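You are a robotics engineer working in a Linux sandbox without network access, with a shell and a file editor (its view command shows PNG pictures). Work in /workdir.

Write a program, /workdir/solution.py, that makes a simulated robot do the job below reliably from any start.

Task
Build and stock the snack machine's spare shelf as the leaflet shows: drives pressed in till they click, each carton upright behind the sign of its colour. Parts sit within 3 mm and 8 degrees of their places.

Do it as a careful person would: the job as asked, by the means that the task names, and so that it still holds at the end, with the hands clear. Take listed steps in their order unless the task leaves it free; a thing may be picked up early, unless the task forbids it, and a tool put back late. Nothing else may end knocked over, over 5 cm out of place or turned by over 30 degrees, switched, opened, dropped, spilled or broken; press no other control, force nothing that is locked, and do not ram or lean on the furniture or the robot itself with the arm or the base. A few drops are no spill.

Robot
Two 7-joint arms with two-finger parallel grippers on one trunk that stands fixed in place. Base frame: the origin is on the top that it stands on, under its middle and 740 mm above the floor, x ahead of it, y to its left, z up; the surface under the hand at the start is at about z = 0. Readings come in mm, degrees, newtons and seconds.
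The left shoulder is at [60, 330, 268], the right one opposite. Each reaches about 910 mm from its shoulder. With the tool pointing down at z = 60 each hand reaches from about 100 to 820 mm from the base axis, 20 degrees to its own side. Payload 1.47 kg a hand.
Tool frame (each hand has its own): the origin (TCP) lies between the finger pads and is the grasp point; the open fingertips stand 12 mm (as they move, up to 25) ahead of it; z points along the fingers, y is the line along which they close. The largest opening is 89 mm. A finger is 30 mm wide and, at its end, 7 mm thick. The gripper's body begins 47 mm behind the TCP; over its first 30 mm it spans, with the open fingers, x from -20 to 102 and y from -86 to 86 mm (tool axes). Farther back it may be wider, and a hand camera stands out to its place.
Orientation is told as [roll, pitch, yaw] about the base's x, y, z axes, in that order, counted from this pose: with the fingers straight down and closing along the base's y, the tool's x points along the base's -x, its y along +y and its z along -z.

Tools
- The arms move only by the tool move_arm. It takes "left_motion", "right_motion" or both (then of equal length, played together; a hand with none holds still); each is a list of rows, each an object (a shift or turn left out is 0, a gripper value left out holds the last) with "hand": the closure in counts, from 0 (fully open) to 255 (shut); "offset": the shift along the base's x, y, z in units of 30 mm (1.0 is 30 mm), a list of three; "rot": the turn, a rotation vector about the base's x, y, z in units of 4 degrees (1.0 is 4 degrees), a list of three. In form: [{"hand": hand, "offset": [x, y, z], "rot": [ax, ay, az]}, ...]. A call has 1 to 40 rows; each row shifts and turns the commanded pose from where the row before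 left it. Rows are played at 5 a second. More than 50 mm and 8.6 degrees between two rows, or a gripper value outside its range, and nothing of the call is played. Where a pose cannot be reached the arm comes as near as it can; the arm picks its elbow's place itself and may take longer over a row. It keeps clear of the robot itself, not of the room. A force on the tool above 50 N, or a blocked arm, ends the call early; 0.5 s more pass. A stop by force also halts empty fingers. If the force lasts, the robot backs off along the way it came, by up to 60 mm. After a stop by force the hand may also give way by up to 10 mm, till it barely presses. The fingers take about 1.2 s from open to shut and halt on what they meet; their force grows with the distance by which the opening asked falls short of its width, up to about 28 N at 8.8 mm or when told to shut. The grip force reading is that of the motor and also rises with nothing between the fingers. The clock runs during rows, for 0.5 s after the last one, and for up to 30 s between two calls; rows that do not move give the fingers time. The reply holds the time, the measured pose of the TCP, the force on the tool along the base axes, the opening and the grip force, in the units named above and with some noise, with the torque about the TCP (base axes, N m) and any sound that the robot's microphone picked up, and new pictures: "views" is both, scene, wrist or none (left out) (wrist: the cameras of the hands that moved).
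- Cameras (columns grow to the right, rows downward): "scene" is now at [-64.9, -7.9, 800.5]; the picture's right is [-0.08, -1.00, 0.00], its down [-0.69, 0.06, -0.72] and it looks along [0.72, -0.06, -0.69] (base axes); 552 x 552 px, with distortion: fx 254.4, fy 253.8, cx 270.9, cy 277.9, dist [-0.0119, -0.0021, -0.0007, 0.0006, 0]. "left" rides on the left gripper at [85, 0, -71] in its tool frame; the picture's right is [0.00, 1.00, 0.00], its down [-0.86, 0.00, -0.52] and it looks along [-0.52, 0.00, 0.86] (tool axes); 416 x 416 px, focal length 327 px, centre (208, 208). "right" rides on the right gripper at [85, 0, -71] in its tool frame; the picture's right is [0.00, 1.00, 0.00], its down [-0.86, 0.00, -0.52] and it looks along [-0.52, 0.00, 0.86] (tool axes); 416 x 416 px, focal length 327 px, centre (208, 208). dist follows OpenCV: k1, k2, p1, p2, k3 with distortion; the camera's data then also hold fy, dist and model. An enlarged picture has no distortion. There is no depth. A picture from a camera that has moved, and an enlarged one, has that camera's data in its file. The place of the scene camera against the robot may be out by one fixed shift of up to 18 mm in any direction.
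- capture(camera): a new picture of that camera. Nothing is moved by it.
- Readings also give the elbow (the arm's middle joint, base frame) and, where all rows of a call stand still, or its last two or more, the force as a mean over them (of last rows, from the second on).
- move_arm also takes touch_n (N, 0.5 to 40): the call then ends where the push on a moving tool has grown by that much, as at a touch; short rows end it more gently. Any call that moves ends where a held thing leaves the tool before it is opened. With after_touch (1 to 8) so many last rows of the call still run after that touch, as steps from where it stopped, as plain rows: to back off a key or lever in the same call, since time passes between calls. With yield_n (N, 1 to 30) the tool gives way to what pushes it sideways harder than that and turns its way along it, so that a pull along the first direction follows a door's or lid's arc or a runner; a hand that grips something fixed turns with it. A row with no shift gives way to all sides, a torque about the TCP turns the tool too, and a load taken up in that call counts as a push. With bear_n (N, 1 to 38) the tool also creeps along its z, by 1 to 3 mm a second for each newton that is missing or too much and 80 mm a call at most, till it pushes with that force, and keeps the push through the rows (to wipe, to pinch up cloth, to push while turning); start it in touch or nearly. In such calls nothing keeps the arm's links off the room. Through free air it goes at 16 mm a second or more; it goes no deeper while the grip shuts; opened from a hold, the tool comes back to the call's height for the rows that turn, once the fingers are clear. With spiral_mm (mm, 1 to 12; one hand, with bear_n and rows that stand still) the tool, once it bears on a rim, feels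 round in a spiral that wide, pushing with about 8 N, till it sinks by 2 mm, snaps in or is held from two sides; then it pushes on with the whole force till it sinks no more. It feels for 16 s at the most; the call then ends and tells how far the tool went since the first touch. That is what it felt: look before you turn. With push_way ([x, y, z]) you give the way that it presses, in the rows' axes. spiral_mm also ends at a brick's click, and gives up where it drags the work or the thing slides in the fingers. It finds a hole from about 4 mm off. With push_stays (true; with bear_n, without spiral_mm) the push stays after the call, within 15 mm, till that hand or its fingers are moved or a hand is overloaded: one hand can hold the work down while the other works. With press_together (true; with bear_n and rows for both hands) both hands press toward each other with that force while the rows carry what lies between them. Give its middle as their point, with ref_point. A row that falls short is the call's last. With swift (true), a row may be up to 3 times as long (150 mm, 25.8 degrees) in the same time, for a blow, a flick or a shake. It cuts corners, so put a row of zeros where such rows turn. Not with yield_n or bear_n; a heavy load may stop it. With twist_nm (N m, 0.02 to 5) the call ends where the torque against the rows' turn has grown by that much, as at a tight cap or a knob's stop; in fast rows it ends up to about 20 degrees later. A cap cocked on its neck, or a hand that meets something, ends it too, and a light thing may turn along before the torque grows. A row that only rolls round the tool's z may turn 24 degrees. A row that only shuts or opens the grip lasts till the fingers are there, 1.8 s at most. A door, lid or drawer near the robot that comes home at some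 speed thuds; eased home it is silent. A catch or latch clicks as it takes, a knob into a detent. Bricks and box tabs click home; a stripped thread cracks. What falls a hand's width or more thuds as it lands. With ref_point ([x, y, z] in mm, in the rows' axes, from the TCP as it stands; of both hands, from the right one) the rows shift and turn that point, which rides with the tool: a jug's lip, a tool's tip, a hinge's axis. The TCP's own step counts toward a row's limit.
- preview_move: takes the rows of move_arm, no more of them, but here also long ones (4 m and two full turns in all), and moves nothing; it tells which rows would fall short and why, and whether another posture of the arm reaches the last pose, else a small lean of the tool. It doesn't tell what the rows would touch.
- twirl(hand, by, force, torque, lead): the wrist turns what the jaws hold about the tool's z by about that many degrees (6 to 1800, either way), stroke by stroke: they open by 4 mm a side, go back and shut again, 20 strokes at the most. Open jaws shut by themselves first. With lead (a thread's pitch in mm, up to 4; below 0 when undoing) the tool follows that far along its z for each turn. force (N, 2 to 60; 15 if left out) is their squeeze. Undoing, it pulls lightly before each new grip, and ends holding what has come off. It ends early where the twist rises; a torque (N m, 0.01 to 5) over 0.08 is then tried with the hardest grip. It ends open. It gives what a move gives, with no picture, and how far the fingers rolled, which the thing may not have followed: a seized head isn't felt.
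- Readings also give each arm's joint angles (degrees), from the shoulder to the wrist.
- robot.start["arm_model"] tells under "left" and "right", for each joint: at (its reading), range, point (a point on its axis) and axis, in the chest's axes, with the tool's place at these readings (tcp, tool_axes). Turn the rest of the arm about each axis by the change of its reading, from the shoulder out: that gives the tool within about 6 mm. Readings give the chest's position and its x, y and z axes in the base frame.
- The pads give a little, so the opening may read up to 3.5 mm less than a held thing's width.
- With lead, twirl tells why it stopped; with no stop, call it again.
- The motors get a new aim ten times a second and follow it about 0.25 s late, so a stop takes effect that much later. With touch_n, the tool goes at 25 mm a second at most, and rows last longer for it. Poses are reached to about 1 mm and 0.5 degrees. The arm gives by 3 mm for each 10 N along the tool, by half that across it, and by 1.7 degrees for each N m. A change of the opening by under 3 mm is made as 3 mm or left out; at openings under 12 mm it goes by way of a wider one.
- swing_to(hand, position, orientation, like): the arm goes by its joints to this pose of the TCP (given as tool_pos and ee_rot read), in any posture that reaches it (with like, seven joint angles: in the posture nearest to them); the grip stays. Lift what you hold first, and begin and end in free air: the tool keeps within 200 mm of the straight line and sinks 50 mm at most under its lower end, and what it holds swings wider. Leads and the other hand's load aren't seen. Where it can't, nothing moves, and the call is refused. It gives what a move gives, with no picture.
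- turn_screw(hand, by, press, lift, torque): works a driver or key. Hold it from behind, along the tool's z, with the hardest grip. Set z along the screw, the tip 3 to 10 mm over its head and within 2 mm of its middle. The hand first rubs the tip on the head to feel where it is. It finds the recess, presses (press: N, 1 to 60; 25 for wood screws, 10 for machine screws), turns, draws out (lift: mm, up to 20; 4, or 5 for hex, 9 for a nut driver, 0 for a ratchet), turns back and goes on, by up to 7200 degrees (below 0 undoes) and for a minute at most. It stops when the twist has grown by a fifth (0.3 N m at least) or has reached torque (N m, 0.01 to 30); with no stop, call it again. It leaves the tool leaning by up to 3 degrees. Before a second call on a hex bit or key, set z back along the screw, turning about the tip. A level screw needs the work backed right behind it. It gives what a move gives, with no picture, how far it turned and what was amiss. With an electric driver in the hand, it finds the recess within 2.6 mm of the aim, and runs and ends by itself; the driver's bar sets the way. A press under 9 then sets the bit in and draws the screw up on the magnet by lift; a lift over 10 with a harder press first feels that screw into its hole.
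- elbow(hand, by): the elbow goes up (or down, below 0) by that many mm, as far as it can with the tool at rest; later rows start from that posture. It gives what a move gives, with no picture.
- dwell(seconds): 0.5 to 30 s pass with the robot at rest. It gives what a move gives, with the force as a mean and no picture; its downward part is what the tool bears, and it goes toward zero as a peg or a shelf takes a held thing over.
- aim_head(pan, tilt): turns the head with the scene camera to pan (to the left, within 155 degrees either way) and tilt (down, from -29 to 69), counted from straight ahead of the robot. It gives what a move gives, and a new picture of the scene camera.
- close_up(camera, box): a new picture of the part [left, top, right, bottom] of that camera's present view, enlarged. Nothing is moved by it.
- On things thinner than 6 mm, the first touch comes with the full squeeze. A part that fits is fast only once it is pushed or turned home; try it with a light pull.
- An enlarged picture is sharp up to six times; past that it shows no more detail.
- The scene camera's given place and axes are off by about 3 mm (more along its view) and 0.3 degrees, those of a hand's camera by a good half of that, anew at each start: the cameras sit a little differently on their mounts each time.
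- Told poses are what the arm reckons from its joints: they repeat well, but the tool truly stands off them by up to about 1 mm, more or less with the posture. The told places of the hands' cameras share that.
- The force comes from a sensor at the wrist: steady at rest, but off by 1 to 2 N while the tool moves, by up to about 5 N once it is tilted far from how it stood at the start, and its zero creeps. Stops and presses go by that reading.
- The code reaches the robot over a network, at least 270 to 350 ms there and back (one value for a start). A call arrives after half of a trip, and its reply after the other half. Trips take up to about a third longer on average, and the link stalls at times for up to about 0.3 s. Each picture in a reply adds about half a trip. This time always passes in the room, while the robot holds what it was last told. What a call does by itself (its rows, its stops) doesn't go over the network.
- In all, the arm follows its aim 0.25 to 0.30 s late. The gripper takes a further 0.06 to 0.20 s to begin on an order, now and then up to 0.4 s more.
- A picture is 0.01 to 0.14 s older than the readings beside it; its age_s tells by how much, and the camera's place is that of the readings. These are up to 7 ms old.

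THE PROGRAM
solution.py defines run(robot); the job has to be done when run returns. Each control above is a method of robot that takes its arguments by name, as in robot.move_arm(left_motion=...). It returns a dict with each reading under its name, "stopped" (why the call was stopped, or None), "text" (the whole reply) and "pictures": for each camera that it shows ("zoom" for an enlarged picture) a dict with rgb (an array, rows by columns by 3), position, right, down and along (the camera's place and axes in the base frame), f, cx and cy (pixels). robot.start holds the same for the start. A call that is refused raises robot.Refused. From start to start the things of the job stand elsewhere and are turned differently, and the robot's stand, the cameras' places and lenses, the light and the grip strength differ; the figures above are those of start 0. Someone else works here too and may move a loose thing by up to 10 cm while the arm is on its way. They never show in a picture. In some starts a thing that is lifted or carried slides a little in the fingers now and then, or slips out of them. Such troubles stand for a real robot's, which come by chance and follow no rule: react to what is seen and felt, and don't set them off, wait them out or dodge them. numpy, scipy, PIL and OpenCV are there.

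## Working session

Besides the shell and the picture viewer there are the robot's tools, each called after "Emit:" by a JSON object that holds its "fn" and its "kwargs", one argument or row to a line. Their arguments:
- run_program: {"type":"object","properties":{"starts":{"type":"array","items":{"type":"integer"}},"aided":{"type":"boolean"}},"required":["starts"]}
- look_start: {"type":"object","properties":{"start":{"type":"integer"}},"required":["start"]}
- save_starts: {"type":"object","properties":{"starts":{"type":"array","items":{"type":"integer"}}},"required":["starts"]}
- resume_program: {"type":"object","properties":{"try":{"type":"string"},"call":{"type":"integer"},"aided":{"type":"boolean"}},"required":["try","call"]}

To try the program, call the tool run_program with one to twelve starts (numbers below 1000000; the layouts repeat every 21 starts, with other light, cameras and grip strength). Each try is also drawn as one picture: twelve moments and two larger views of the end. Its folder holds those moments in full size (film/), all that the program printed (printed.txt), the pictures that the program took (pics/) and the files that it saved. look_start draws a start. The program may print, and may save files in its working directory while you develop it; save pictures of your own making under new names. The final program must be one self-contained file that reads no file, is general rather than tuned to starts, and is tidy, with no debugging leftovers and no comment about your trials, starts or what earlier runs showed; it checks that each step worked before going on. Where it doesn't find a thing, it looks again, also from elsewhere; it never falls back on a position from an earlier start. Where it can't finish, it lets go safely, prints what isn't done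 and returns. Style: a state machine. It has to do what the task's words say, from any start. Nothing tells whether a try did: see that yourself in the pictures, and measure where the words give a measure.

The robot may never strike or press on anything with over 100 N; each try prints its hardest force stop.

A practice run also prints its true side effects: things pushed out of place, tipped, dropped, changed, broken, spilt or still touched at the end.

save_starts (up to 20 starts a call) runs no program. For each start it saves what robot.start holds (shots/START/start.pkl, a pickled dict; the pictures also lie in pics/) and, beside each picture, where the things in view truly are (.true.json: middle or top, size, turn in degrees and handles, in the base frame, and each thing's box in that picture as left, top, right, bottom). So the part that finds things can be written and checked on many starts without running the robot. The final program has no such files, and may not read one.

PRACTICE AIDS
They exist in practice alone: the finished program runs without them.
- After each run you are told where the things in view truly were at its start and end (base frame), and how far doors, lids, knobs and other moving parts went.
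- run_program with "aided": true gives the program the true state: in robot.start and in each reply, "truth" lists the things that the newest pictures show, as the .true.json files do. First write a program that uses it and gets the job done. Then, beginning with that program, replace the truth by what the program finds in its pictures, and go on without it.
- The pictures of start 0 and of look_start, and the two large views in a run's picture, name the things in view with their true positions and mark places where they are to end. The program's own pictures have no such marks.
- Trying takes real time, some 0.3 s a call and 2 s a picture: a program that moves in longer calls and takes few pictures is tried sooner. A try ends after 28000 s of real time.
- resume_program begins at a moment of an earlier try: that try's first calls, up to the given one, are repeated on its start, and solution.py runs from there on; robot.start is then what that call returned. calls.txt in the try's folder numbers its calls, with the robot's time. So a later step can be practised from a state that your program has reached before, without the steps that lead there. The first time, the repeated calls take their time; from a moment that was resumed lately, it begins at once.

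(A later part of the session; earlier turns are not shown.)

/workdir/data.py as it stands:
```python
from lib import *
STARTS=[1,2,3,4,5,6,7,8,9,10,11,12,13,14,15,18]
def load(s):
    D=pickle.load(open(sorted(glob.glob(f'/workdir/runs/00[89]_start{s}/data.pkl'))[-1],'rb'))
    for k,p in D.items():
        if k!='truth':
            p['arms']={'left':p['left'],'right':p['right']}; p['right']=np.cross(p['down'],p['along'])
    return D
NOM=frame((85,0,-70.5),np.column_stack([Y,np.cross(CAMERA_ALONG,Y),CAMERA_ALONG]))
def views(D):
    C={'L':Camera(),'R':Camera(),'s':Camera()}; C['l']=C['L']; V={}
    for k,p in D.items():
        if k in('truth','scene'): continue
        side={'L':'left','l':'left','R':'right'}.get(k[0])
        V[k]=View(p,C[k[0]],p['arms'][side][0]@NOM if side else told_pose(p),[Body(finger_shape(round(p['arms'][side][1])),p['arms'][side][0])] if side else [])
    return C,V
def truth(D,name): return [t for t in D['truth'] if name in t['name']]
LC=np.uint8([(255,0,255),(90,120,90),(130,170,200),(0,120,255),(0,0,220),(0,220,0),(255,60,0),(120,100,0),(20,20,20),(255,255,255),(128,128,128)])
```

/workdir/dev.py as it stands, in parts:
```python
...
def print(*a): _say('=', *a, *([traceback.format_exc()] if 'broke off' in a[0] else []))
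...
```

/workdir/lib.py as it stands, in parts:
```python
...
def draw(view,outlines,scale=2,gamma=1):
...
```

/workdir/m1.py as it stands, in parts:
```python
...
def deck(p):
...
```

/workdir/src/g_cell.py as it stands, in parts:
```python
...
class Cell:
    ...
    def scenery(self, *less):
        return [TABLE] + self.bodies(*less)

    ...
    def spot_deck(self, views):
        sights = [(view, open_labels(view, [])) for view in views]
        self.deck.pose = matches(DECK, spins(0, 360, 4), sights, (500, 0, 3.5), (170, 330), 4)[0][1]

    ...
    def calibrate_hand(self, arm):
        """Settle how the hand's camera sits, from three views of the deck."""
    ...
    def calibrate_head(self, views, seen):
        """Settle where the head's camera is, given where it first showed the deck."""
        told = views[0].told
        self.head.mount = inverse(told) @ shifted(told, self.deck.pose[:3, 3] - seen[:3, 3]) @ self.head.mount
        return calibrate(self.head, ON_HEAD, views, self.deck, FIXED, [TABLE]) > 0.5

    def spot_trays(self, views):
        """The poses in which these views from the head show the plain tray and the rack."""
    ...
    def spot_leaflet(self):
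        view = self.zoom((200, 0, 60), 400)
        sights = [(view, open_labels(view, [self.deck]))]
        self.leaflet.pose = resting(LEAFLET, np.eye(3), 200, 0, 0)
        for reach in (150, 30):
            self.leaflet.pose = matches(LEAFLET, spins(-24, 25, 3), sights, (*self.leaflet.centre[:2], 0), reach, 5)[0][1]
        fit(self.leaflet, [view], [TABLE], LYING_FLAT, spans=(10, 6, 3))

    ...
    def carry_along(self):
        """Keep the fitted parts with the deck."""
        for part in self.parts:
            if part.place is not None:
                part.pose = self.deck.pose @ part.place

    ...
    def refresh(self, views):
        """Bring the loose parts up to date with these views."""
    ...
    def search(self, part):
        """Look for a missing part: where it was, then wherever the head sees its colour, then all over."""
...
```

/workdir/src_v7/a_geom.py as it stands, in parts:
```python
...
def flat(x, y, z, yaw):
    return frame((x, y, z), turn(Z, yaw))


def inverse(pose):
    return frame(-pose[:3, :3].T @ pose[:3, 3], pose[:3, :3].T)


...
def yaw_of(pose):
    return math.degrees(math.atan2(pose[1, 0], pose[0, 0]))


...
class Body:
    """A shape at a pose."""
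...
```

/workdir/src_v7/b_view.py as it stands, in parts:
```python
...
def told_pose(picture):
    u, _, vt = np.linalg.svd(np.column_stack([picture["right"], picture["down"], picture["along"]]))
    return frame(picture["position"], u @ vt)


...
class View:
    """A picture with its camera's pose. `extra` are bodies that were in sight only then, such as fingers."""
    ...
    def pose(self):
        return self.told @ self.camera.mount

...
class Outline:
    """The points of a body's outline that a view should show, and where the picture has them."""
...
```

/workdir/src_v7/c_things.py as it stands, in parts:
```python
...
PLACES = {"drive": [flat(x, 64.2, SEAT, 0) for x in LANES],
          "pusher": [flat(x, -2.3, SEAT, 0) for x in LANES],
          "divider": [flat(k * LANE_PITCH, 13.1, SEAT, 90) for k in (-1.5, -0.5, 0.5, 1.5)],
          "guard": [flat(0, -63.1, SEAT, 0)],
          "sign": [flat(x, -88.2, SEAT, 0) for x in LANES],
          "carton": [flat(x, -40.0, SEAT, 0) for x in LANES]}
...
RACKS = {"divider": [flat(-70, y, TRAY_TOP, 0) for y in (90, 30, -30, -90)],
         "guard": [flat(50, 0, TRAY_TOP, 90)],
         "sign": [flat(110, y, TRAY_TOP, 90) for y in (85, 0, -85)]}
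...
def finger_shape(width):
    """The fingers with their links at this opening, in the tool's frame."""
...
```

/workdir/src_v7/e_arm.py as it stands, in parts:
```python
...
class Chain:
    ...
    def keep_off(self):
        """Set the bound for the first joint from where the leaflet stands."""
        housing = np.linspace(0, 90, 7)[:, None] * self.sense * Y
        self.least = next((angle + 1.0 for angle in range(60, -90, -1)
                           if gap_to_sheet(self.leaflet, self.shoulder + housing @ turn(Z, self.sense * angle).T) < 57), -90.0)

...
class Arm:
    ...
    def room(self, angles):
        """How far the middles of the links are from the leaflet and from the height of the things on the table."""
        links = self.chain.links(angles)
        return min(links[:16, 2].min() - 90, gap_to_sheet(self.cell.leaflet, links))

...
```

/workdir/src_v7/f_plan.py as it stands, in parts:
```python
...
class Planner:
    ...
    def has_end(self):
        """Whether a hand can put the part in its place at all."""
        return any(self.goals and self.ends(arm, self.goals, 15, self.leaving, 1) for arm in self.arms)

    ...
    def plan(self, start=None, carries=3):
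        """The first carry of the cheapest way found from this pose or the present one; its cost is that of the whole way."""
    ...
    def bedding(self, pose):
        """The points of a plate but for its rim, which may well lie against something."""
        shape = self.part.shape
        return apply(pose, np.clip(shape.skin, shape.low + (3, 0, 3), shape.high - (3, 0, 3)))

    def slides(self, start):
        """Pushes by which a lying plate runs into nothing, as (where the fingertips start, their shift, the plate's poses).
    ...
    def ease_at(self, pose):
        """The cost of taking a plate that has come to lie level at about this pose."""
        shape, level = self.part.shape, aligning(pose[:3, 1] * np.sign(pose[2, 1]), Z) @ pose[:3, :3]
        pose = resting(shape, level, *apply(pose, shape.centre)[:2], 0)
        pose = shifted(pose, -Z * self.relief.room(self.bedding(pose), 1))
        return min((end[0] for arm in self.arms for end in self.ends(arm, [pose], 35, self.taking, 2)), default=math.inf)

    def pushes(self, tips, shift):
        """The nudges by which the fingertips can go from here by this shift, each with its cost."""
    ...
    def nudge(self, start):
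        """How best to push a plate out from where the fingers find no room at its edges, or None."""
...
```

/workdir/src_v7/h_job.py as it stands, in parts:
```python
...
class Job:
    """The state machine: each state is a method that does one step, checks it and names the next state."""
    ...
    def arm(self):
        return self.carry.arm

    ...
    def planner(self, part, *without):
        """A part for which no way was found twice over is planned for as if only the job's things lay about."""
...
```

View /workdir/v/m475.png

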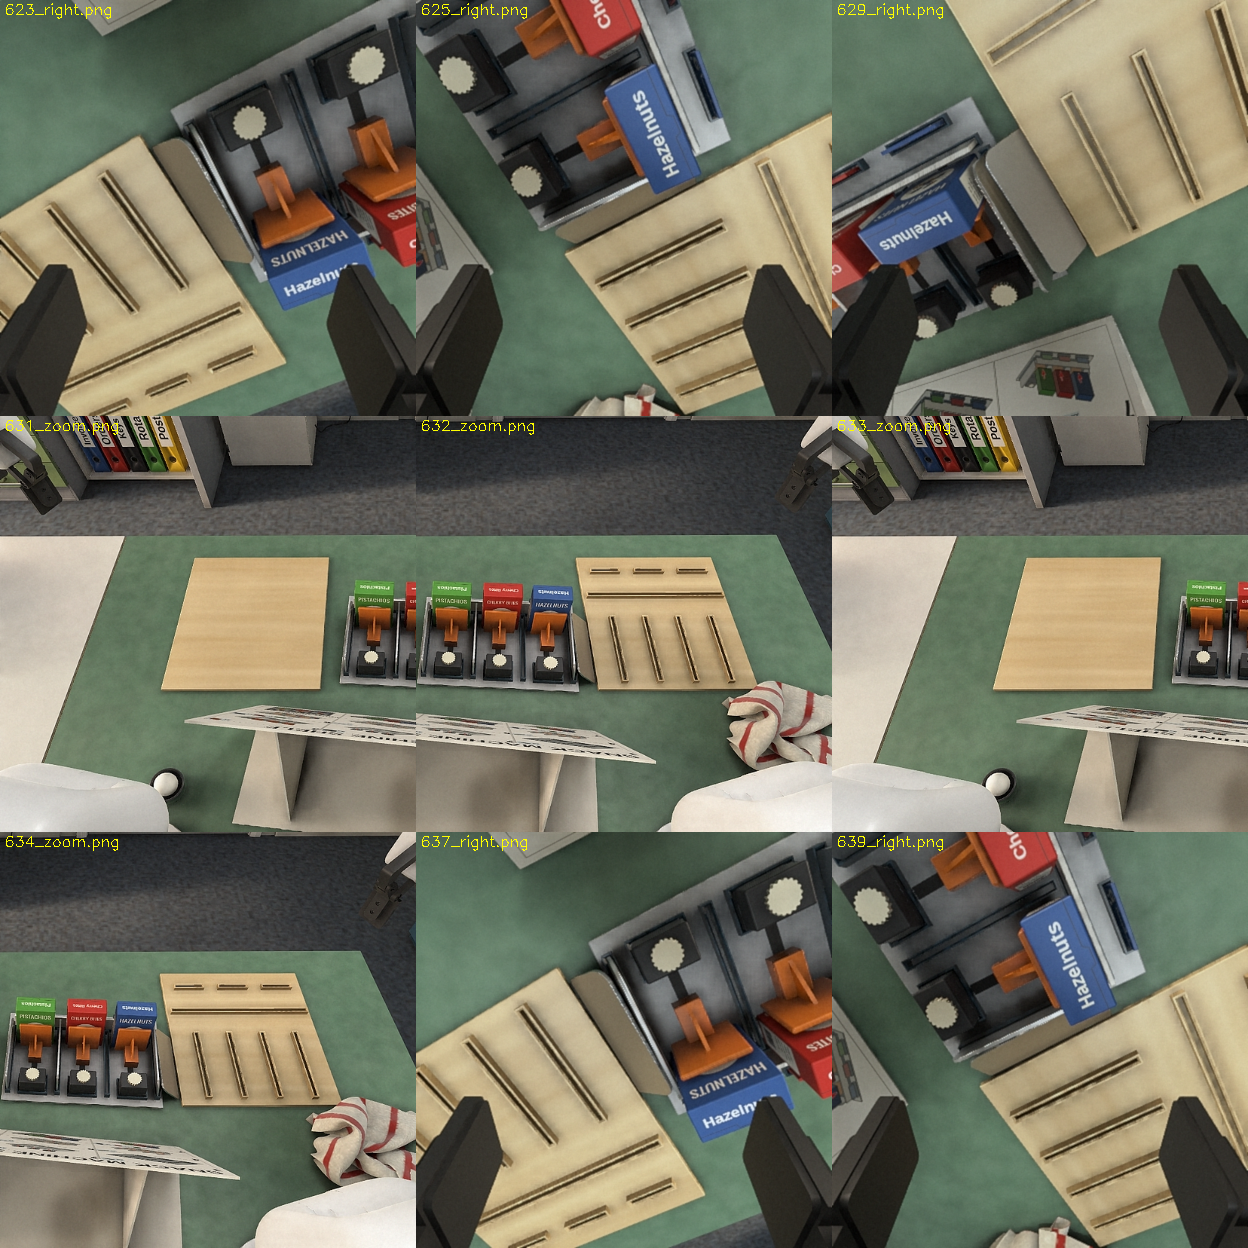

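```bash
cd /workdir; cat src/c_things.py; cat lib.py; cat tplan.py | head -60
```

```text
# ---------------------------------------------------------------- the things of the job

LANE_PITCH = 85.1
LANES = (-LANE_PITCH, 0.0, LANE_PITCH)
LANE_COLOURS = ("red", "green", "blue")
TOP, SEAT, TRAY_TOP = 6.0, 6.6, 8.0  # heights of the deck's floor, of what stands on it and of both trays

# Places in the deck's frame: x runs from left to right as seen from the front, y to the back.
PLACES = {"drive": [flat(x, 64.2, SEAT, 0) for x in LANES],
          "pusher": [flat(x, -2.3, SEAT, 0) for x in LANES],
          "divider": [flat(k * LANE_PITCH, 13.1, SEAT, 90) for k in (-1.5, -0.5, 0.5, 1.5)],
          "guard": [flat(0, -63.1, SEAT, 0)],
          "sign": [flat(x, -88.2, SEAT, 0) for x in LANES],
          "carton": [flat(x, -40.0, SEAT, 0) for x in LANES]}
BUILD_ORDER = ("drive", "pusher", "divider", "guard", "sign", "carton")

# Slots of the rack tray, in its own frame.
RACKS = {"divider": [flat(-70, y, TRAY_TOP, 0) for y in (90, 30, -30, -90)],
         "guard": [flat(50, 0, TRAY_TOP, 90)],
         "sign": [flat(110, y, TRAY_TOP, 90) for y in (85, 0, -85)]}


# The leaflet's sheet in the frame of its stand: x to the reader's right, y up the sheet.
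BOARD = frame((0, 0, 4), np.column_stack([Y, turn(Y, -30) @ Z, turn(Y, -30) @ X]))
PLAN_PANEL = ((75, 205), (10, 90))  # the part of the sheet that shows the finished shelf from above


def deck_shape():
    pieces = [("plate", box((-137.5, 137.5), (-95, 95), (3.5, TOP)))]
    walls = socket(0, -63.1, (251.4, 5.2), 2.5, TOP, 9, 1.5)
    for x in LANES:
        walls += socket(x, 64.2, (45.3, 31.3), 3, TOP, 8, 1.5) + socket(x, -88.2, (52.2, 4.8), 2.6, TOP, 10, 1.5)
        peg = np.vstack([block((x, 2, 11.2), (12, 20, 10.4)), block((x, 2, 19), (7, 15, 0))[::2]])
        pieces += [("black", peg), ("black", box((x - 5, x + 5), (-56, 45), (TOP, TOP + 0.2)))]
    for place in PLACES["divider"]:
        walls += socket(place[0, 3], 13.1, (4.2, 131.6), 2.5, TOP, 11, 1.5)
    return Shape(pieces + [("rim", wall) for wall in walls])


def rack_tray_shape():
    pieces = [box((-150, 150), (-135, 135), (0, TRAY_TOP))]
    for kind, inner in (("divider", (134, 7)), ("guard", (254, 8)), ("sign", (54, 7))):
        for slot in RACKS[kind]:
            pieces += [apply(slot, wall) for wall in socket(0, 0, inner, 2, 0, 8, 0.1)]
    return Shape([("wood", points) for points in pieces])


def drive_shape():
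    ring = [(11.6 * math.cos(a), 11.6 * math.sin(a), z) for a in np.arange(12) * math.pi / 6 for z in (34, 39)]
    return Shape([("black", box((-22, 22), (-15, 15), (0, 34), bevel=1.1)), ("gear", ring)])


def pusher_shape():
    rib = [(x, y, z) for x in (-1.5, 1.5) for y, z in ((-15.2, 17.3), (16.5, 17.3), (-15.2, 44))]
    return Shape([("orange", box((-28, 28), (-20, -15.2), (0.2, 62.2), bevel=1.1)),
                  ("orange", box((-11.6, 11.6), (-15.2, 20), (0, 17.3))), ("orange", rib)])


def divider_shape():
    arc = [(53 + 12 * math.cos(a), 36 + 12 * math.sin(a)) for a in np.linspace(0, math.pi / 2, 4)]
    return Shape([("steel", [(side * x, y, z) for side in (-1, 1) for y in (-1.5, 1.5) for x, z in arc + [(65, 0)]])])


def leaflet_shape():
    board = apply(BOARD, box((-210, 210), (0, 297), (-3, 0)))
    ribs = [[(x, y + side, z) for side in (-2, 2) for x, z in ((-10, 3), (-180, 3), (-120, 195))] for y in (-128, 128)]
    return Shape([("stand", box((-195, -4), (-210, 210), (0, 3))), ("stand", ribs[0]), ("stand", ribs[1]), ("paper", board)])


def gap_to_sheet(leaflet, points):
    if leaflet.pose is None:
        return math.inf
    local = apply(inverse(leaflet.pose @ BOARD), points)
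    return np.linalg.norm(local - np.clip(local, (-210, 0, -3), (210, 297, 0)), axis=1).min()


def slab(material, length, thickness, height):
    return Shape([(material, block((0, 0, height / 2), (length, thickness, height)))])


TABLE = Body(Shape([("table", box((-150, 702), (-750, 750), (-20, 0)))]), np.eye(4), "table")
WORKTOP = np.array([(200, -680), (705, 680)])  # corners of the area in which things are looked for
DECK = deck_shape()
LEAFLET = leaflet_shape()
RACK_TRAY = rack_tray_shape()
PLAIN_TRAY = Shape([("wood", box((-150, 150), (-135, 135), (0, TRAY_TOP)))])

UPRIGHT, ON_FRONT, ON_BACK = np.eye(3), turn(X, 90), turn(X, -90)
ON_SIDES, UPSIDE_DOWN = [turn(Y, 90), turn(Y, -90)], turn(X, 180)


class Kind:
    """A sort of part. Its frame has the origin in the middle of its underside and -y to the front.

    Each of its `faces` is a pair of flats to pinch: (axis across them, ranges of the box between them, dislike).
    `rests` are the ways it can lie, and `rim` is how far it has to sink to reach its place. `marks` are the
    ranges of x and z in which its front and back are printed white; they tell its top from its bottom.
    """

    def __init__(self, name, shapes, faces, rests, rim, marks=(), reversible=True):
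        self.name, self.shapes, self.faces, self.rests, self.rim, self.marks = name, shapes, faces, rests, rim, marks
        self.flips = [np.eye(4), flat(0, 0, 0, 180)] if reversible else [np.eye(4)]
        self.shape, self.thin = next(iter(shapes.values())), name in RACKS
        self.handed = self.thin or name == "pusher"  # whether it has room for two hands at once


def flats(shape, *dislikes):
    """The pairs of faces of a shape's first piece, across x, y and z."""
    ranges = np.column_stack([shape.piece_low[0], shape.piece_high[0]])
    return [(axis, ranges, dislike) for axis, dislike in enumerate(dislikes) if dislike is not None]


DRIVE, PUSHER, DIVIDER, GUARD = drive_shape(), pusher_shape(), divider_shape(), slab("white", 250, 3.8, 34)
SIGNS = {colour: slab(colour, 50, 3, 28) for colour in LANE_COLOURS}
CARTONS = {colour: slab(colour, 65.8, 29.6, 95) for colour in LANE_COLOURS}
KINDS = {kind.name: kind for kind in (
    Kind("drive", {"black": DRIVE}, flats(DRIVE, 0.2, 0) + [(2, np.array([(-9, 9), (-9, 9), (0, 39)]), 1)],
         [UPRIGHT, ON_FRONT, ON_SIDES[0], UPSIDE_DOWN], rim=8),
    Kind("pusher", {"orange": PUSHER}, flats(PUSHER, 1.5, 0) + [(0, np.array([(-11.6, 11.6), (-15, 20), (0, 17.3)]), 0.5)],
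         [UPRIGHT, ON_FRONT, turn(X, -129), turn(X, -24.5) @ ON_SIDES[0], turn(X, -24.5) @ ON_SIDES[1]],
         rim=13, reversible=False),
    Kind("divider", {"steel": DIVIDER}, flats(DIVIDER, None, 0), [UPRIGHT, ON_FRONT], rim=11),
    Kind("guard", {"white": GUARD}, flats(GUARD, None, 0), [UPRIGHT, ON_FRONT], rim=9),
    Kind("sign", SIGNS, flats(SIGNS["red"], None, 0), [UPRIGHT, ON_FRONT], rim=10, marks=[((-21, 21), (16, 21))]),
    Kind("carton", CARTONS, flats(CARTONS["red"], 1, 0), [UPRIGHT, ON_FRONT, ON_SIDES[0]], rim=62,
         marks=[((-9, 9), (20, 28)), ((-24, 24), (75, 82))]))}


class Part(Body):
    """A part of the kit. Its pose is None while it is not known where it is."""

    def __init__(self, kind, colour, pose=None):
        super().__init__(kind.shapes[colour], pose, f"{colour} {kind.name}" if len(kind.shapes) > 1 else kind.name)
        self.kind, self.colour = kind, colour
        self.place = None  # its place in the deck's frame, once it is fitted
        self.last_seen = None
        self.latched = False  # whether a drive was heard to click
        self.lean = 0.0  # how far the top of a fitted plate stands off to its back, if it leans in its slot

    @property
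    def astride(self):
        """The pose of a plate, shifted after its leaning top so far that open fingers pass on both sides of that."""
        return self.pose @ frame((self.lean - np.clip(self.lean, -2.5, 2.5)) * Y)

    def lose(self):
        self.last_seen, self.pose, self.place, self.lean = self.centre * (1, 1, 0) + 25 * Z, None, None, 0.0


# ---------------------------------------------------------------- the gripper

WIDEST = 88.8
CAMERA_PLACE, CAMERA_ALONG = np.array([85.0, 0, -71]), np.array([-0.5168, 0, 0.8561])
FINGERTIPS = Shape([("finger", points * (1, side, 1)) for side in (-1, 1) for points in (
    box((-13.75, 14), (44.35, 47), (-20, 10.75)), box((-14, 15), (46.4, 52.4), (-20, 11.45)))])  # fully open
HAND = Shape([("finger", points) for points in (  # palm, plug, camera, bracket and wrist, with a little to spare
    np.vstack([box((-25, 33), (-52, 52), (-45, -46)), box((-41, 41), (-48, 48), (-150, -130))]),
    box((-63, -30), (-20, 20), (-128, -76)),
    box((71, 115), (-17, 17), (-105, -61)),
    np.vstack([box((35, 40), (-10, 10), (-134, -113)), box((80, 85), (-10, 10), (-104, -84))]),
    box((-50, 50), (-50, 50), (-250, -150), bevel=12))])


def tip_length(width):
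    """How far the fingertips stand ahead of the TCP at this opening."""
    return math.sqrt(54 ** 2 - (width / 2 - 9.4) ** 2) - 28.8


@functools.cache
def finger_shape(width):
    """The fingers with their links at this opening, in the tool's frame."""
    half, tip = width / 2, tip_length(width)
    knuckle = [np.interp(width, (0, 30, 59, 89), values) for values in ((49, 63, 74, 83), (-38, -44, -52, -66))]
    joint = box((-14, 14), (half + 2, half + 18), (tip - 53, tip - 39))
    pieces = [box((-15, 15), (half, half + 8), (tip - 39, tip)),
              box((-11, 11), (half + 8, half + 13), (tip - 39, tip - 11)),
              np.vstack([joint, box((-14, 14), (9, 22), (-60, -48))]),
              np.vstack([joint, box((-8, 8), (knuckle[0] - 10, knuckle[0] + 1), (knuckle[1] - 14, knuckle[1] + 2))])]
    return Shape([("finger", points * (1, side, 1)) for side in (-1, 1) for points in pieces])


@functools.cache
def limb_shape(length):
    return Shape([("unknown", box((-58, 58), (-58, 58), (-58, length + 58), bevel=30))])


@functools.cache
def gripper_points(width, opening):
    """Points of the whole gripper as its fingers move between these two openings."""
    return np.vstack([finger_shape(width).skin, finger_shape(opening).skin, HAND.skin])


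@functools.cache
def gripper_corners(width):
    """A few of the gripper's outermost points: enough to rule out most poses that it can't take."""
    return np.vstack([np.vstack([corners[:8] for corners in finger_shape(width).corners[::4]]),
                      np.vstack([corners[8:] for corners in finger_shape(width).corners[3::4]]),
                      HAND.corners[0], HAND.corners[2]])
import glob,os,sys,time,re
exec('\n'.join(open(f).read() for f in sorted(glob.glob(os.path.dirname(os.path.abspath(__file__))+'/src/*.py'))))
import pickle,json
from mont import mont
def draw(view,outlines,scale=2,gamma=1):
    im=cv2.resize(np.clip(255*(view.rgb/255)**gamma,0,255).astype(np.uint8)[:,:,::-1],None,fx=scale,fy=scale,interpolation=cv2.INTER_CUBIC)
    for o in outlines:
        ok=(o.strength>0.15)&(np.linalg.norm(o.found-o.pixels,axis=1)<1.5)
        for p,k in zip(o.pixels,ok):
            q=((p+0.5)*scale-0.5)*16
            cv2.circle(im,(int(q[0]),int(q[1])),16,(0,255,255) if k else (255,0,255),-1,cv2.LINE_AA,4)
    return im
from sheet import *
class _R: pass
def case(C):
    run,name,idx,st=C; rb=_R(); rb.start=pickle.load(open('/workdir/shots/1/start.pkl','rb')); j=Job(rb); c=j.cell; j.lanes=['blue','red','green']
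    for b,(pose,place) in zip([c.deck,c.leaflet,c.tray,c.rack]+c.parts,st):
        b.pose=pose
        if isinstance(b,Part): b.place=place
    p=c.parts[idx]
    for a in c.arms: a.chain.keep_off()
    for q in c.parts:
        if q is not p and q.place is None and q.pose is not None and (level_at([c.deck],*q.centre[:2]) or q.kind.thin and c.slot_of(q) is None): q.pose=None
    return j,c,p
if __name__=='__main__':
  for k,C in pickle.load(open(f'cases{sys.argv[1]}.pkl','rb')).items():
    if len(sys.argv)>2 and str(k) not in sys.argv[2:]: continue
    j,c,p=case(C); t0=time.time(); pl=j.planner(p); t=pl.plan(p.pose,3)
    print(k,p.name[-4:],'g%d'%len(pl.goals) if not pl.goals else '','NONE' +str((lambda d:d and (d.arm.side,d.shift))(pl.nudge(p.pose))) if not t else ('F' if t.final else 'R' if t.relay else 'S')+'%.0f'%t.cost,'%.0fs'%(time.time()-t0) if time.time()-t0>4 else '',end='| ',flush=True)
```

```bash
cd /workdir; cat drops.py | head -90; cat dry2.py | head -80; ls -la worlds.pkl; ls runs/033_start475/pics | head -30 | tr '\n' ' '; cat runs/033_start475/pics/623_right.json
```

```text
from replay import *
import re
def drops(tag):
    out=[]
    for f in sorted(glob.glob(f'/workdir/runs/{tag}*/log.txt'),key=lambda f:int(re.search(r'start(\d+)',f)[1])):
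        L=[l.rstrip() for l in open(f)]; run=f.split('/')[-2]
        for i,l in enumerate(L):
            if m:=re.search(r'= (.*) slipped out',l):
                nx=next((x for x in L[i:] if 'refresh r' in x),None)
                if nx: out.append((run,m[1],int(re.search(r'refresh r(\d+)',nx)[1])))
    return out
if __name__=='__main__':
    D=drops('013'); print(len(D)); R=recs(D[0][0]); print([t for t in R[D[0][2]]['truth'] if 'divider' in t['name']][:1])
from data import *
import time,sys
np.set_printoptions(suppress=True,precision=1,linewidth=170)
W=pickle.load(open('worlds.pkl','rb'))
class C: pass
rng=np.random.default_rng(int(sys.argv[1]))
for s in list(W)[:int(sys.argv[2])]:
    c=C(); c.robot=C(); c.robot.start=c.readings=pickle.load(open(f'shots/{s}/start.pkl','rb'))
    arms=[Arm(c,'left'),Arm(c,'right')]
    dp,tp,lp,pl=W[s]
    deck=Body(DECK,dp,'deck'); trays=[Body(PLAIN_TRAY,tp[0],'tray'),Body(RACK_TRAY,tp[1],'rack')]; lf=Body(LEAFLET,lp,'leaflet')
    for kn in ('divider','guard','sign'):
        built=[Part(KINDS[k],next(iter(KINDS[k].shapes)),dp@q) for k in BUILD_ORDER[:BUILD_ORDER.index(kn)] for q in PLACES[k]]
        loose=[Part(KINDS[k],col,p) for k,col,p in pl if BUILD_ORDER.index(k)>BUILD_ORDER.index(kn)]
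        others=[deck,lf]+trays+built+loose; rel=Relief(others)
        p=Part(KINDS[kn],next(iter(KINDS[kn].shapes)))
        x,y=rng.uniform(400,620),rng.uniform(-450,-100)
        p.pose=resting(p.shape,turn(Z,rng.uniform(0,360))@ON_FRONT,x,y,0); p.pose=shifted(p.pose,-Z*rel.room(apply(p.pose,p.shape.skin),1))
        goals=[dp@PLACES[kn][rng.integers(len(PLACES[kn]))]@f for f in p.kind.flips]
        for _ in range(3):
            t0=time.time()
            spots=sorted(itertools.product(range(350,651,30),range(-520,581,30)),key=lambda q:math.dist(q,p.centre[:2])+math.dist(q,dp[:2,3]))
            t=Planner(p,arms,others,lf,goals,spots).plan(p.pose)
            if not t: print(s,kn,p.centre,'NO PLAN %.0f'%(time.time()-t0)); break
            r=t.relay
            print(s,kn,p.centre,t.arm.side,'cost %.1f'%t.cost,'w',t.hold.width,t.hold.tool[:3,3],'->',t.target[:3,3],(r.hold.tool[:3,3],round(tilt_of(t.target@t.hold.tool))) if r else 'stage','t %.0f'%(time.time()-t0))
            if r or t.final: break
            p.pose=t.target
-rw-r--r-- 1 agent agent 55835 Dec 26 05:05 worlds.pkl
000_left.json 000_left.png 000_right.json 000_right.png 000_scene.json 000_scene.png 006_scene.json 006_scene.png 007_zoom.json 007_zoom.png 008_zoom.json 008_zoom.png 009_zoom.json 009_zoom.png 012_right.json 012_right.png 014_right.json 014_right.png 017_right.json 017_right.png 024_left.json 024_left.png 026_left.json 026_left.png 029_left.json 029_left.png 032_left.json 032_left.png 039_right.json 039_right.png {"position": [324.2, -166.4, 281.6], "right": [0.4947, 0.8691, 0.0009], "down": [0.7992, -0.4554, 0.3924], "along": [0.3414, -0.1934, -0.9198], "f": 326.7, "cx": 208.0, "cy": 208.0, "age_s": 0.028}
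```

```bash
cd /workdir; cat src/e_arm.py | sed -n 120,306p; sed -n 1,75p src/b_view.py; grep -n "^def " src/d_find.py src/b_view.py
```

```text
    spin = wrap(heading(end) - heading(start)) if spin is None else spin
    leans = rotvec(lean_of(start)), rotvec(lean_of(end))

    def place(share):
        line = start[:3, 3] * (1 - share) + end[:3, 3] * share
        if about is None:
            return line
        radius = math.dist(start[:2, 3], about[:2]) * (1 - share) + math.dist(end[:2, 3], about[:2]) * share
        return (*about[:2] + radius * unit(line[:2] - about[:2]), line[2])

    def poses(count):
        return [frame(place(s), cv2.Rodrigues(leans[0] * (1 - s) + leans[1] * s)[0] @ tool_axes(heading(start) + spin * s))
                for s in np.linspace(0, 1, count + 1)]

    sample = poses(8)
    turning = 8 * max(angle_of(a[:3, :3].T @ b[:3, :3]) for a, b in zip(sample, sample[1:]))
    return poses(max(1, math.ceil(max(np.linalg.norm(end[:3, 3] - start[:3, 3]) / step, turning / 8.3))))[1:]


def looking_at(point, distance, yaw, pitch):
    """The tool pose whose camera has the point in its middle."""
    axes = tool_axes(yaw, pitch)
    return frame(np.asarray(point, float) - axes @ (CAMERA_PLACE + CAMERA_ALONG * distance), axes)


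def counts_for(width):
    return 255 if width <= 0 else int(round(np.clip((WIDEST - width) / 0.35, 0, 255)))


class Arm:
    """One arm with its gripper and camera."""

    def __init__(self, cell, side):
        self.cell, self.side = cell, side
        start = cell.robot.start
        chest = frame(start["chest position"], np.array(start["chest axes"]).T)
        self.chain = Chain(start["arm_model"][side], chest, cell.leaflet)
        self.sign = 1 if side == "left" else -1
        self.aim = self.pose  # the commanded pose, which the arm settles around
        self.rest = frame((420, self.sign * 430, 370), tool_axes(self.sign * 150))
        self.camera, self.bracket = Camera(), inverse(self.pose) @ told_pose(start["pictures"][side])
        self.wide = View(start["pictures"][side], self.camera, self.pose @ self.bracket)
        self.held, self.grip = None, None  # the part in the fingers and its pose in the tool's frame

    def read(self, name):
        return np.array(self.cell.readings[f"{self.side}_{name}"], float)

    @property
    def pose(self):
        roll, pitch, yaw = self.read("ee_rot")
        return frame(self.read("tool_pos"), tool_axes(yaw, pitch, roll))

    @property
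    def width(self):
        return float(self.read("gripper_width"))

    @property
    def fingers(self):
        return Body(finger_shape(int(np.clip(round(self.width), 0, 89))), self.pose)

    @property
    def limbs(self):
        """Generous bodies round the upper arm, the forearm and the wrist."""
        joints = self.chain.forward(self.read("joint angles"))[1][[1, 3, 4]]
        ends = [*joints, apply(self.pose, -230 * Z)]
        return [Body(limb_shape(round(np.linalg.norm(b - a), -1)), frame(a, aligning(Z, unit(b - a))))
                for a, b in zip(ends, ends[1:])]

    @property
    def bulk(self):
        """Points of the hand and of what it holds, in the tool's frame."""
        load = [apply(self.grip, self.held.shape.skin)] if self.held else []
        return np.vstack([self.fingers.shape.vertices, HAND.skin[::8]] + load)

    def is_at(self, pose, within=2.5):
        return np.linalg.norm(self.pose[:3, 3] - pose[:3, 3]) < within and angle_of(inverse(self.pose) @ pose) < within

    def room(self, angles):
        """How far the middles of the links are from the leaflet and from the height of the things on the table."""
        links = self.chain.links(angles)
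        return min(links[:16, 2].min() - 90, gap_to_sheet(self.cell.leaflet, links))

    def is_clear(self, angles, spare=0):
        return self.room(angles) > 60 + spare and gap_to_sheet(self.cell.leaflet, self.chain.flank(angles)) > 58 + spare

    def strain(self, pose):
        """What it costs the arm to hold this pose; infinite if it is out of reach or leaves the links too little room."""
        angles = self.chain.solve(pose)
        if angles is None or not self.is_clear(angles, 4):
            return math.inf
        return max(0, 55 - angles[3]) / 15 + max(0, 20 - abs(angles[5])) / 8 + (max(0, 95 - self.room(angles)) / 20) ** 2

    def safe_rows(self, poses):
        """How many of these poses the arm can follow before it nears anything, its elbow swings out or its wrist flips."""
        safe = (angles[0] > self.chain.least + 2 and angles[2] < 40 and angles[5] > 10 and self.is_clear(angles)
                for angles in self.chain.track(self.read("joint angles"), poses))
        return sum(itertools.takewhile(bool, safe))

    def skeleton(self, pose):
        """Points along the middle of the arm and the hand, for a pose within reach."""
        angles = self.chain.solve(pose)
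        hand = apply(pose, [(0, 0, 0), (0, 0, -75), (0, 0, -150), CAMERA_PLACE])
        return hand if angles is None else np.vstack([self.chain.links(angles), hand])

    def spin_to(self, pose):
        """The turn about the vertical to this pose that keeps the last joint within its range."""
        short = wrap(heading(pose) - heading(self.aim))
        angles = self.chain.solve(pose)
        last = angles[6] if angles is not None else self.sign * (heading(pose) - self.chain.bearing(pose)) % 360 - 180
        wanted = self.sign * (last - self.read("joint angles")[6]) + self.chain.bearing(pose) - self.chain.bearing(self.aim)
        return short + 360 * round((wanted - short) / 360)

    def rows(self, poses):
        return [{"offset": ((b[:3, 3] - a[:3, 3]) / 30).tolist(),
                 "rot": (np.degrees(rotvec(b[:3, :3] @ a[:3, :3].T)) / 4).tolist()}
                for a, b in zip([self.aim] + poses, poses)]

    def arrived(self, aim, trust=0.2):
        """Keep the estimate of the commanded pose in step with the measured one."""
        pose = self.pose
        off = np.concatenate([pose[:3, 3] - aim[:3, 3], rotvec(pose[:3, :3] @ aim[:3, :3].T)])
        self.aim = frame(aim[:3, 3] + trust * off[:3], cv2.Rodrigues(trust * off[3:])[0] @ aim[:3, :3])

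    def follow(self, poses, opening=None, **options):
        """Move through the poses, one row each. Ends at a stop or where the arm falls short; gives the last reply."""
        poses = straight(self.aim, poses[0], 49) + poses[1:]
        for first in range(0, len(poses), 40):
            part = poses[first:first + 40]
            rows = self.rows(part)
            if opening is not None:
                rows[0]["hand"] = counts_for(opening)
            reply = self.cell.call("move_arm", **{f"{self.side}_motion": rows}, **options)
            if reply["stopped"] or not self.is_at(part[-1], 5):
                self.aim = self.pose
                break
            self.arrived(part[-1])
        return reply

    def posture(self, pose, goal):
        """Joint angles for a pose from which the arm can go on to the goal."""
        there = self.chain.solve(goal)
        angles = None if there is None or there[0] < self.chain.least + 9 or there[2] > -1 else self.chain.solve(pose, there[0])
        return self.chain.solve(pose) if angles is None else angles

    def swing(self, pose, goal):
        """Go by the joints to this pose over a goal, with the elbow up, so high that the hand doesn't dip on the way."""
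        angles, now = self.posture(pose, goal), self.read("joint angles")
        if angles is None:
            return
        lowest = min(apply(self.chain.forward(now + share * (angles - now))[0], self.bulk)[:, 2].min()
                     for share in np.linspace(0, 1, 9))
        rise = Z * max(0.0, CRUISE - 8 - lowest)
        if rise.any():
            self.move(shifted(self.aim, rise))
        self.swing_to(shifted(pose, rise), angles)

    def swing_to(self, pose, angles, halvings=2):
        """Go by the joints to this pose and posture; a way that the robot refuses is gone in two halves."""
        orientation = Rotation.from_matrix(pose[:3, :3] @ DOWN).as_euler("xyz", degrees=True)
        try:
            self.cell.call("swing_to", hand=self.side, position=pose[:3, 3].tolist(), orientation=orientation.tolist(),
                           like=angles.tolist())
            self.arrived(pose)
        except self.cell.robot.Refused:
            if halvings:
                halfway = (self.read("joint angles") + angles) / 2
                self.swing_to(self.cell.aloft(self, self.chain.forward(halfway)[0]), halfway, halvings - 1)
                self.swing_to(pose, angles, halvings - 1)

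    def square_up(self, goal):
        """Left to themselves the elbow and the wrist wander aside: bring them back while the hand is empty and aloft."""
        angles, now = self.posture(self.aim, goal), self.read("joint angles")
        if angles is not None and not self.held and apply(self.aim, self.bulk)[:, 2].min() > CRUISE - 8:
            off = np.abs(angles - now)
            if off[2] > 25 and off[6] < 90 or off[4] > 90:
                self.swing(self.aim, goal)

    def move(self, pose, step=45.0, **options):
        return self.follow(straight(self.aim, pose, step), **options)

    def set_opening(self, width):
        return self.cell.call("move_arm", **{f"{self.side}_motion": [{"hand": counts_for(width)}]})

    def look(self):
        picture = self.follow([self.aim], views="wrist")["pictures"][self.side]
        return View(picture, self.camera, self.pose @ self.bracket, [self.fingers], self.cell.trays)


# ---------------------------------------------------------------- pictures

COLOURS = {"table": (100, 124, 102), "wood": (190, 168, 129), "plate": (168, 170, 168), "rim": (48, 61, 68),
           "black": (59, 58, 56), "gear": (220, 220, 200), "orange": (154, 85, 38), "red": (150, 50, 45),
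           "green": (75, 125, 58), "blue": (58, 80, 122), "white": (205, 200, 190), "steel": (165, 162, 152),
           "paper": (190, 190, 184), "stand": (140, 138, 132), "finger": (35, 35, 32), "unknown": (128, 128, 128)}
MATERIAL = {name: index for index, name in enumerate(COLOURS)}
LABELS = ("other", "table", "wood", "orange", "red", "green", "blue", "rim", "dark", "light", "hidden")

# How much a pixel with each label speaks for or against a material.
SUPPORT = {"wood": {"wood": 1, "table": -1, "light": -0.3, "rim": -0.5},
           "plate": {"light": 1, "table": -1, "wood": -1, "rim": -0.3, "dark": -0.5},
           "rim": {"rim": 1, "dark": 0.7, "light": -0.3, "table": -1, "wood": -1},
           "black": {"dark": 1, "rim": 0.2, "light": -0.5, "table": -1, "wood": -1},
           "gear": {"light": 2, "dark": -1, "table": -1, "wood": -0.3},
           "white": {"light": 1, "table": -1, "wood": -0.3, "rim": -0.5, "dark": -0.5},
           "steel": {"light": 1, "other": 0.5, "table": -0.3, "wood": -0.1, "rim": -0.3},
           "paper": {"light": 1, "other": 0.5, "table": -1, "wood": -1},
           "stand": {"light": 1, "other": 1, "dark": 1, "table": -1, "wood": -1},
           "orange": {"orange": 1, "table": -1, "wood": -1, "light": -0.7, "rim": -0.5, "dark": -0.2}}
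SUPPORT.update({colour: {colour: 1, "table": -1, "wood": -0.7, "rim": -0.3} for colour in ("red", "green", "blue")})
SUPPORT = {name: np.float32([values.get(label, 0) for label in LABELS]) for name, values in SUPPORT.items()}


def tones(rgb):
    """Two hue coordinates that ignore shading, and a weakly weighted brightness."""
    logs = np.log(np.asarray(rgb, np.float32) + 12)
    return np.stack([logs[..., 0] - logs[..., 1], logs[..., 2] - logs[..., 1], 0.45 * logs.mean(-1)], -1)


TONES = tones(list(COLOURS.values()))


def label_colours(rgb):
    """The index in LABELS of each pixel's colour."""
    warm, cold, bright = np.moveaxis(tones(rgb), -1, 0)
    hue, depth = np.degrees(np.arctan2(cold, warm)), np.hypot(warm, cold)
    rules = {"red": (hue > -30) & (hue < 10) & (depth > 0.35),
             "orange": (hue > -68) & (hue < -30) & (depth > 0.5),
             "green": (hue > -145) & (hue < -92) & (cold < -0.36),
             "blue": (hue > 100) & (hue < 140) & (depth > 0.17),
             "table": (np.hypot(warm + 0.19, cold + 0.18) < 0.11) & (bright > 1.75),
             "rim": (hue > 140) & (depth > 0.09) & (bright < 2.2),
             "wood": (hue > np.where(bright > 2.3, -115, -85)) & (hue < -50) & (depth > 0.17) & (bright > 1.95),
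             "dark": (depth < 0.22) & (bright < 2.1),
             "light": (depth < 0.17) & (bright > 2.15)}
    return np.select(list(rules.values()), [LABELS.index(name) for name in rules], 0).astype(np.uint8)


def paint(canvas, points, value):
    """Fill the convex hull of these points."""
    cv2.fillConvexPoly(canvas, cv2.convexHull(np.int32(np.round(points * 8))), int(value), shift=3)


def told_pose(picture):
    u, _, vt = np.linalg.svd(np.column_stack([picture["right"], picture["down"], picture["along"]]))
    return frame(picture["position"], u @ vt)


class Camera:
    """What is known of one camera: how it sits on its mount, and its colour cast."""

    def __init__(self):
        self.mount, self.gain = np.eye(4), np.ones(3, np.float32)

    def balance(self, rgb, wooden):
        """The picture in true colours, judged by the table and by the trays, which show where `wooden` says."""
        pixels = rgb[2::4, 2::4].reshape(-1, 3)
        true = np.where(wooden[2::4, 2::4].reshape(-1, 1), COLOURS["wood"], COLOURS["table"])
        usable = (pixels[:, 1] > 60) & (pixels.max(1) < 245)
        for chosen in (usable & ~wooden[2::4, 2::4].ravel(), usable):
            casts, centre = (tones(pixels * self.gain) - tones(true))[:, :2], 0
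            for radius in (0.16, 0.1, 0.08):
                alike = chosen & (np.linalg.norm(casts - centre, axis=1) < radius)
src/d_find.py:4:def spread(x, y, z, roll, pitch, yaw):
src/d_find.py:20:def difference(pose, other, about):
src/d_find.py:26:def adjust(unknowns, outlines, scale):
src/d_find.py:57:def drifting(views):
src/d_find.py:65:def fit(body, views, others, deviation, about=None, spans=(6, 4, 2.5), drift=False):
src/d_find.py:77:def calibrate(camera, deviation, views, deck, deck_deviation, others, tools=()):
src/d_find.py:88:def spins(first, last, step):
src/d_find.py:92:def resting(shape, axes, x, y, level):
src/d_find.py:98:def open_labels(view, known, colour=None):
src/d_find.py:107:def shadow_of(shape, pose, eye, level, corner, size, grain):
src/d_find.py:119:def matches(shape, attitudes, sights, seed, reach, grain):
src/d_find.py:148:def support_for(body, sights):
src/d_find.py:163:def blobs(sights, label, height, least):
src/d_find.py:177:def level_at(bodies, x, y):
src/d_find.py:188:def clearance(part, others):
src/d_find.py:194:def surround(feet, middle, slack):
src/d_find.py:199:def is_borne(part, others):
src/d_find.py:206:def lift_clear(part, others):
src/d_find.py:214:def laid_level(part, others):
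src/d_find.py:231:def settle(part, views, others):
src/d_find.py:246:def tangent_planes(part, view, labels, seed):
src/d_find.py:262:def tumbles(part, sights, seed):
src/d_find.py:277:def distinct(part, found, count):
src/d_find.py:287:def locate(part, views, others, seed):
src/d_find.py:372:def edges_in_space(first, second):
src/d_find.py:385:def plates_along(line, size):
src/d_find.py:397:def locate_plate(part, views, others, slots):
src/d_find.py:427:def whiteness(part, views):
src/d_find.py:440:def tell_top(part, views, others):
src/d_find.py:452:def read_lanes(view, leaflet):
src/b_view.py:26:def tones(rgb):
src/b_view.py:35:def label_colours(rgb):
src/b_view.py:51:def paint(canvas, points, value):
src/b_view.py:56:def told_pose(picture):
```

```bash
cd /workdir; sed -n 75,100p src/b_view.py; sed -n 186,244p src/d_find.py; cat > c475.py <<'EOF'
from lib import *
np.set_printoptions(suppress=True,precision=1,linewidth=200)
D='runs/033_start475/pics/'
def pic(n):
    f=glob.glob(D+'%03d_*.png'%n) if isinstance(n,int) else [D+n+'.png']
    p=json.load(open(f[0][:-3]+'json')); p['rgb']=cv2.imread(f[0])[:,:,::-1].copy(); return p
class _R: pass
rb=_R(); rb.start=pickle.load(open('shots/13/start.pkl','rb')); j=Job(rb); c=j.cell; j.lanes=['blue','red','green']
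def hv(arm,n):
    p=pic(n); t=told_pose(p); return View(p,arm.camera,t,[Body(finger_shape(89),t@inverse(arm.bracket))],c.trays)
def zv(n):
    p=pic(n); return View(p,c.head,told_pose(p),[],c.trays)
if __name__=='__main__':
    views=[zv(7),zv(8)]; c.spot_deck(views); c.zoom=lambda *a:zv(9); c.spot_leaflet(); seen=c.deck.pose
    for arm,ns in((c.right,(12,14,17)),(c.left,(24,26,29))):
        it=iter(ns); c.look_at=lambda a,*_:hv(a,next(it)); print(c.calibrate_hand(arm))
    print(c.calibrate_head(views,seen)); c.tray.pose,c.rack.pose=c.spot_trays(views)
    print(c.deck.pose[:3,3],yaw_of(c.deck.pose),c.rack.pose[:3,3],yaw_of(c.rack.pose),c.tray.pose[:3,3],c.leaflet.centre)
    pickle.dump(([b.pose for b in (c.deck,c.leaflet,c.tray,c.rack)],[(k.mount,k.gain) for k in (c.left.camera,c.right.camera,c.head)]),open('c475.pkl','wb'))
EOF
python3 c475.py; ls runs/033_start475/pics | grep png | tr '\n' ' ' | sed 's/.png//g' | cut -c950-1500
```

```text
                alike = chosen & (np.linalg.norm(casts - centre, axis=1) < radius)
                centre = np.median(casts[alike], axis=0) if alike.any() else 0
            if alike.mean() > 0.04:
                self.gain = np.float32(np.percentile(true[alike] / pixels[alike].clip(1), 45, axis=0))
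                break
        return rgb * self.gain


class View:
    """A picture with its camera's pose. `extra` are bodies that were in sight only then, such as fingers."""

    def __init__(self, picture, camera, told, extra=(), trays=()):
        self.camera, self.told = camera, told
        self.f, self.middle = picture["f"], np.array([picture["cx"], picture["cy"]]) - 0.5
        self.rgb = cv2.GaussianBlur(np.asarray(picture["rgb"], np.float32), (0, 0), 0.7)
        self.rgb = camera.balance(self.rgb, self.cover([tray for tray in trays if tray.pose is not None]))
        self.size, self.extra = np.array(self.rgb.shape[1::-1]), list(extra)

    @property
    def pose(self):
        return self.told @ self.camera.mount

    def labels(self):
        return label_colours(self.rgb)



def clearance(part, others):
    """How far a part is from the nearest other body, up to 6 mm; negative if it reaches into one."""
    points = apply(part.pose, part.shape.skin)
    return min(body.shape.gap(apply(inverse(body.pose), points), 6) for body in others)


def surround(feet, middle, slack):
    """Whether these points of support lie round a middle, or within this slack of that."""
    return len(feet) > 0 and cv2.pointPolygonTest(cv2.convexHull(np.float32(feet[:, :2])), middle[:2], True) > -slack


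def is_borne(part, others):
    """Whether a part could lie so: not deep in anything, and with something to rest on under its middle or either side."""
    points = apply(part.pose, part.shape.skin)
    feet = points[points[:, 2] - Relief(others).under(points, 4) < 5]
    return surround(feet, part.centre, 10) and clearance(part, others) > -4.5


def lift_clear(part, others):
    """Raise a part by the little that it seems to reach into what it lies on."""
    for rise in (0, 1, 2, 3):
        if clearance(Body(part.shape, shifted(part.pose, rise * Z)), others) > -0.3:
            part.pose = shifted(part.pose, rise * Z)
            break


def laid_level(part, others):
    """The pose, if there is one near the part's own, in which it would rest level on what is under it."""
    shape = part.shape
    axes = min((aligning(part.pose[:3, :3] @ rest[2], Z) for rest in part.kind.rests + [ON_BACK, ON_SIDES[1]]), key=angle_of)
    pose = resting(shape, axes @ part.pose[:3, :3], *part.centre[:2], 0)
    level = level_at(others, *part.centre[:2])
    if part.kind.thin and abs(pose[2, 1]) > 0.9:
        points = apply(pose, np.clip(shape.skin, shape.low + (4, 0, 4), shape.high - (4, 0, 4)))
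        heights = Relief(others).under(points, 1)
        level = heights.max()
        if not surround(points[heights > level - 0.7], part.centre, 0):
            return None
    pose = shifted(pose, level * Z)
    near = angle_of(axes) < 15 and abs(part.vertices[:, 2].min() - level) < 7
    return pose if near and (angle_of(axes) < 6 or clearance(Body(shape, pose), others) > -3) else None


def settle(part, views, others):
    """Fit a loose part; if it comes out nearly level on its support, lay it level. Gives the share of outline found."""
    share = fit(part, views, others, LYING_ANYHOW, spans=(7, 5, 3, 2), drift=True)
    free, level = part.pose, laid_level(part, others)
    if level is not None:
        sunk, part.pose = clearance(part, others) < -2.5, level
        level_share = fit(part, views, others, LYING_LEVEL, spans=(7, 4, 2) if sunk else (3, 2), drift=True)
        if level_share > share - (0.2 if part.kind.thin or sunk else 0.08 if angle_of(inverse(free) @ level) < 6 else 0.02):
            part.pose = shifted(part.pose, Z * (apply(level, part.shape.centre) - part.centre))
            return level_share
        part.pose = free
    lift_clear(part, others)
    return share

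True
True
True
[437.8 -76.    0. ] 86.561895922785 [ 491.6 -377.1   -0. ] -0.31172425442979546 [491.  234.9  -0. ] [190.1 -10.3 130.6]
ght 307_zoom 308_zoom 314_right 315_zoom 316_zoom 319_right 320_zoom 328_right 329_zoom 330_zoom 333_right 334_zoom 335_zoom 340_right 341_zoom 342_zoom 348_right 349_zoom 357_zoom 358_zoom 360_right 363_right 365_right 367_zoom 368_zoom 370_right 372_right 374_zoom 375_zoom 379_right 381_right 385_right 387_zoom 388_zoom 389_zoom 390_zoom 393_right 396_right 400_right 402_zoom 403_zoom 405_right 406_zoom 415_right 416_zoom 417_zoom 420_right 421_zoom 422_zoom 427_right 428_zoom 429_zoom 436_right 437_zoom 446_right 447_zoom 448_zoom 451_right 4
```

```bash
cd /workdir; cat > d475.py <<'EOF'
from c475 import *
poses,cams=pickle.load(open('c475.pkl','rb'))
for b,p in zip((c.deck,c.leaflet,c.tray,c.rack),poses): b.pose=p
for k,(m,g) in zip((c.left.camera,c.right.camera,c.head),cams): k.mount,k.gain=m,g
for a in c.arms: a.chain.keep_off()
by=lambda n:[p for p in c.parts if p.kind.name==n]
for n in('drive','pusher'):
    for p,q in zip(by(n),PLACES[n]): p.place=q; p.latched=n=='drive'
for p,q in zip(by('divider'),[PLACES['divider'][i] for i in (0,2,3)]): p.place=q
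c.carry_along()
by('guard')[0].pose=c.rack.pose@RACKS['guard'][0]
for col,i in(('blue',0),('green',1),('red',2)): next(p for p in by('sign') if p.colour==col).pose=c.rack.pose@RACKS['sign'][i]
for col,y in(('blue',320),('green',235),('red',150)): next(p for p in by('carton') if p.colour==col).pose=flat(395,y,8,90)
c.emptied=[c.rack.pose@s for s in RACKS['divider']]
p=by('divider')[3]
if __name__=='__main__':
    ims=[]
    for ns in((360,363,365),(370,372),(379,381,385),(393,396,400)):
        vs=[hv(c.right,n) for n in ns]; p.pose=None; t=time.time(); c.refresh(vs)
        print(ns,None if p.pose is None else (p.centre,p.pose[2,:3].round(2).tolist()),round(time.time()-t))
        if p.pose is not None:
            pl=j.planner(p); r=pl.plan(); print('  plan',r and r.cost,'nudge',pl.nudge(p.pose) is not None, 'without outer',(lambda r:r and r.cost)(j.planner(p,by('divider')[0]).plan()))
            ims+=[cv2.resize(draw(v,[Outline(v,p,c.scenery(),3).search(2.5)],2,.8),(520,520),interpolation=cv2.INTER_AREA) for v in vs[:1]]; pickle.dump(p.pose,open('p475.pkl','wb'))
    cv2.imwrite('v/d475.png',np.hstack(ims[:3]))
EOF
python3 d475.py
```

```text
(360, 363, 365) (array([ 419.1, -223.2,   16.3]), [0.01, 0.7, 0.71]) 6
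  plan None nudge False without outer None
(370, 372) None 1
(379, 381, 385) (array([ 419. , -223.1,   16.5]), [-0.01, 0.76, 0.65]) 5
  plan None nudge False without outer None
(393, 396, 400) (array([ 419.1, -223.9,   15.3]), [0.0, 0.73, -0.68]) 4
  plan None nudge False without outer None
```

```bash
cd /workdir; cat > n475.py <<'EOF'
from d475 import *
p.pose=pickle.load(open('p475.pkl','rb')); pl=j.planner(p)
print('room',pl.relief.room(pl.bedding(p.pose),1),'has_end',pl.has_end())
for tips,shift,(after,short) in pl.slides(p.pose):
    r=list(itertools.islice(pl.pushes(tips,shift),1))
    if r: print(tips,shift,'price %.1f'%r[0][0],r[0][1].arm.side,'ease %.1f %.1f'%(pl.ease_at(after),pl.ease_at(short)))
EOF
python3 n475.py | head -70
```

```text
room -26.043834782944007 has_end True
[ 333.1 -215.3   13.7] [ 32.8 -12.3   0. ] price 5.0 right ease inf 4.7
[ 333.1 -215.3   13.7] [ 46.8 -17.6   0. ] price 5.0 right ease 5.4 7.2
```

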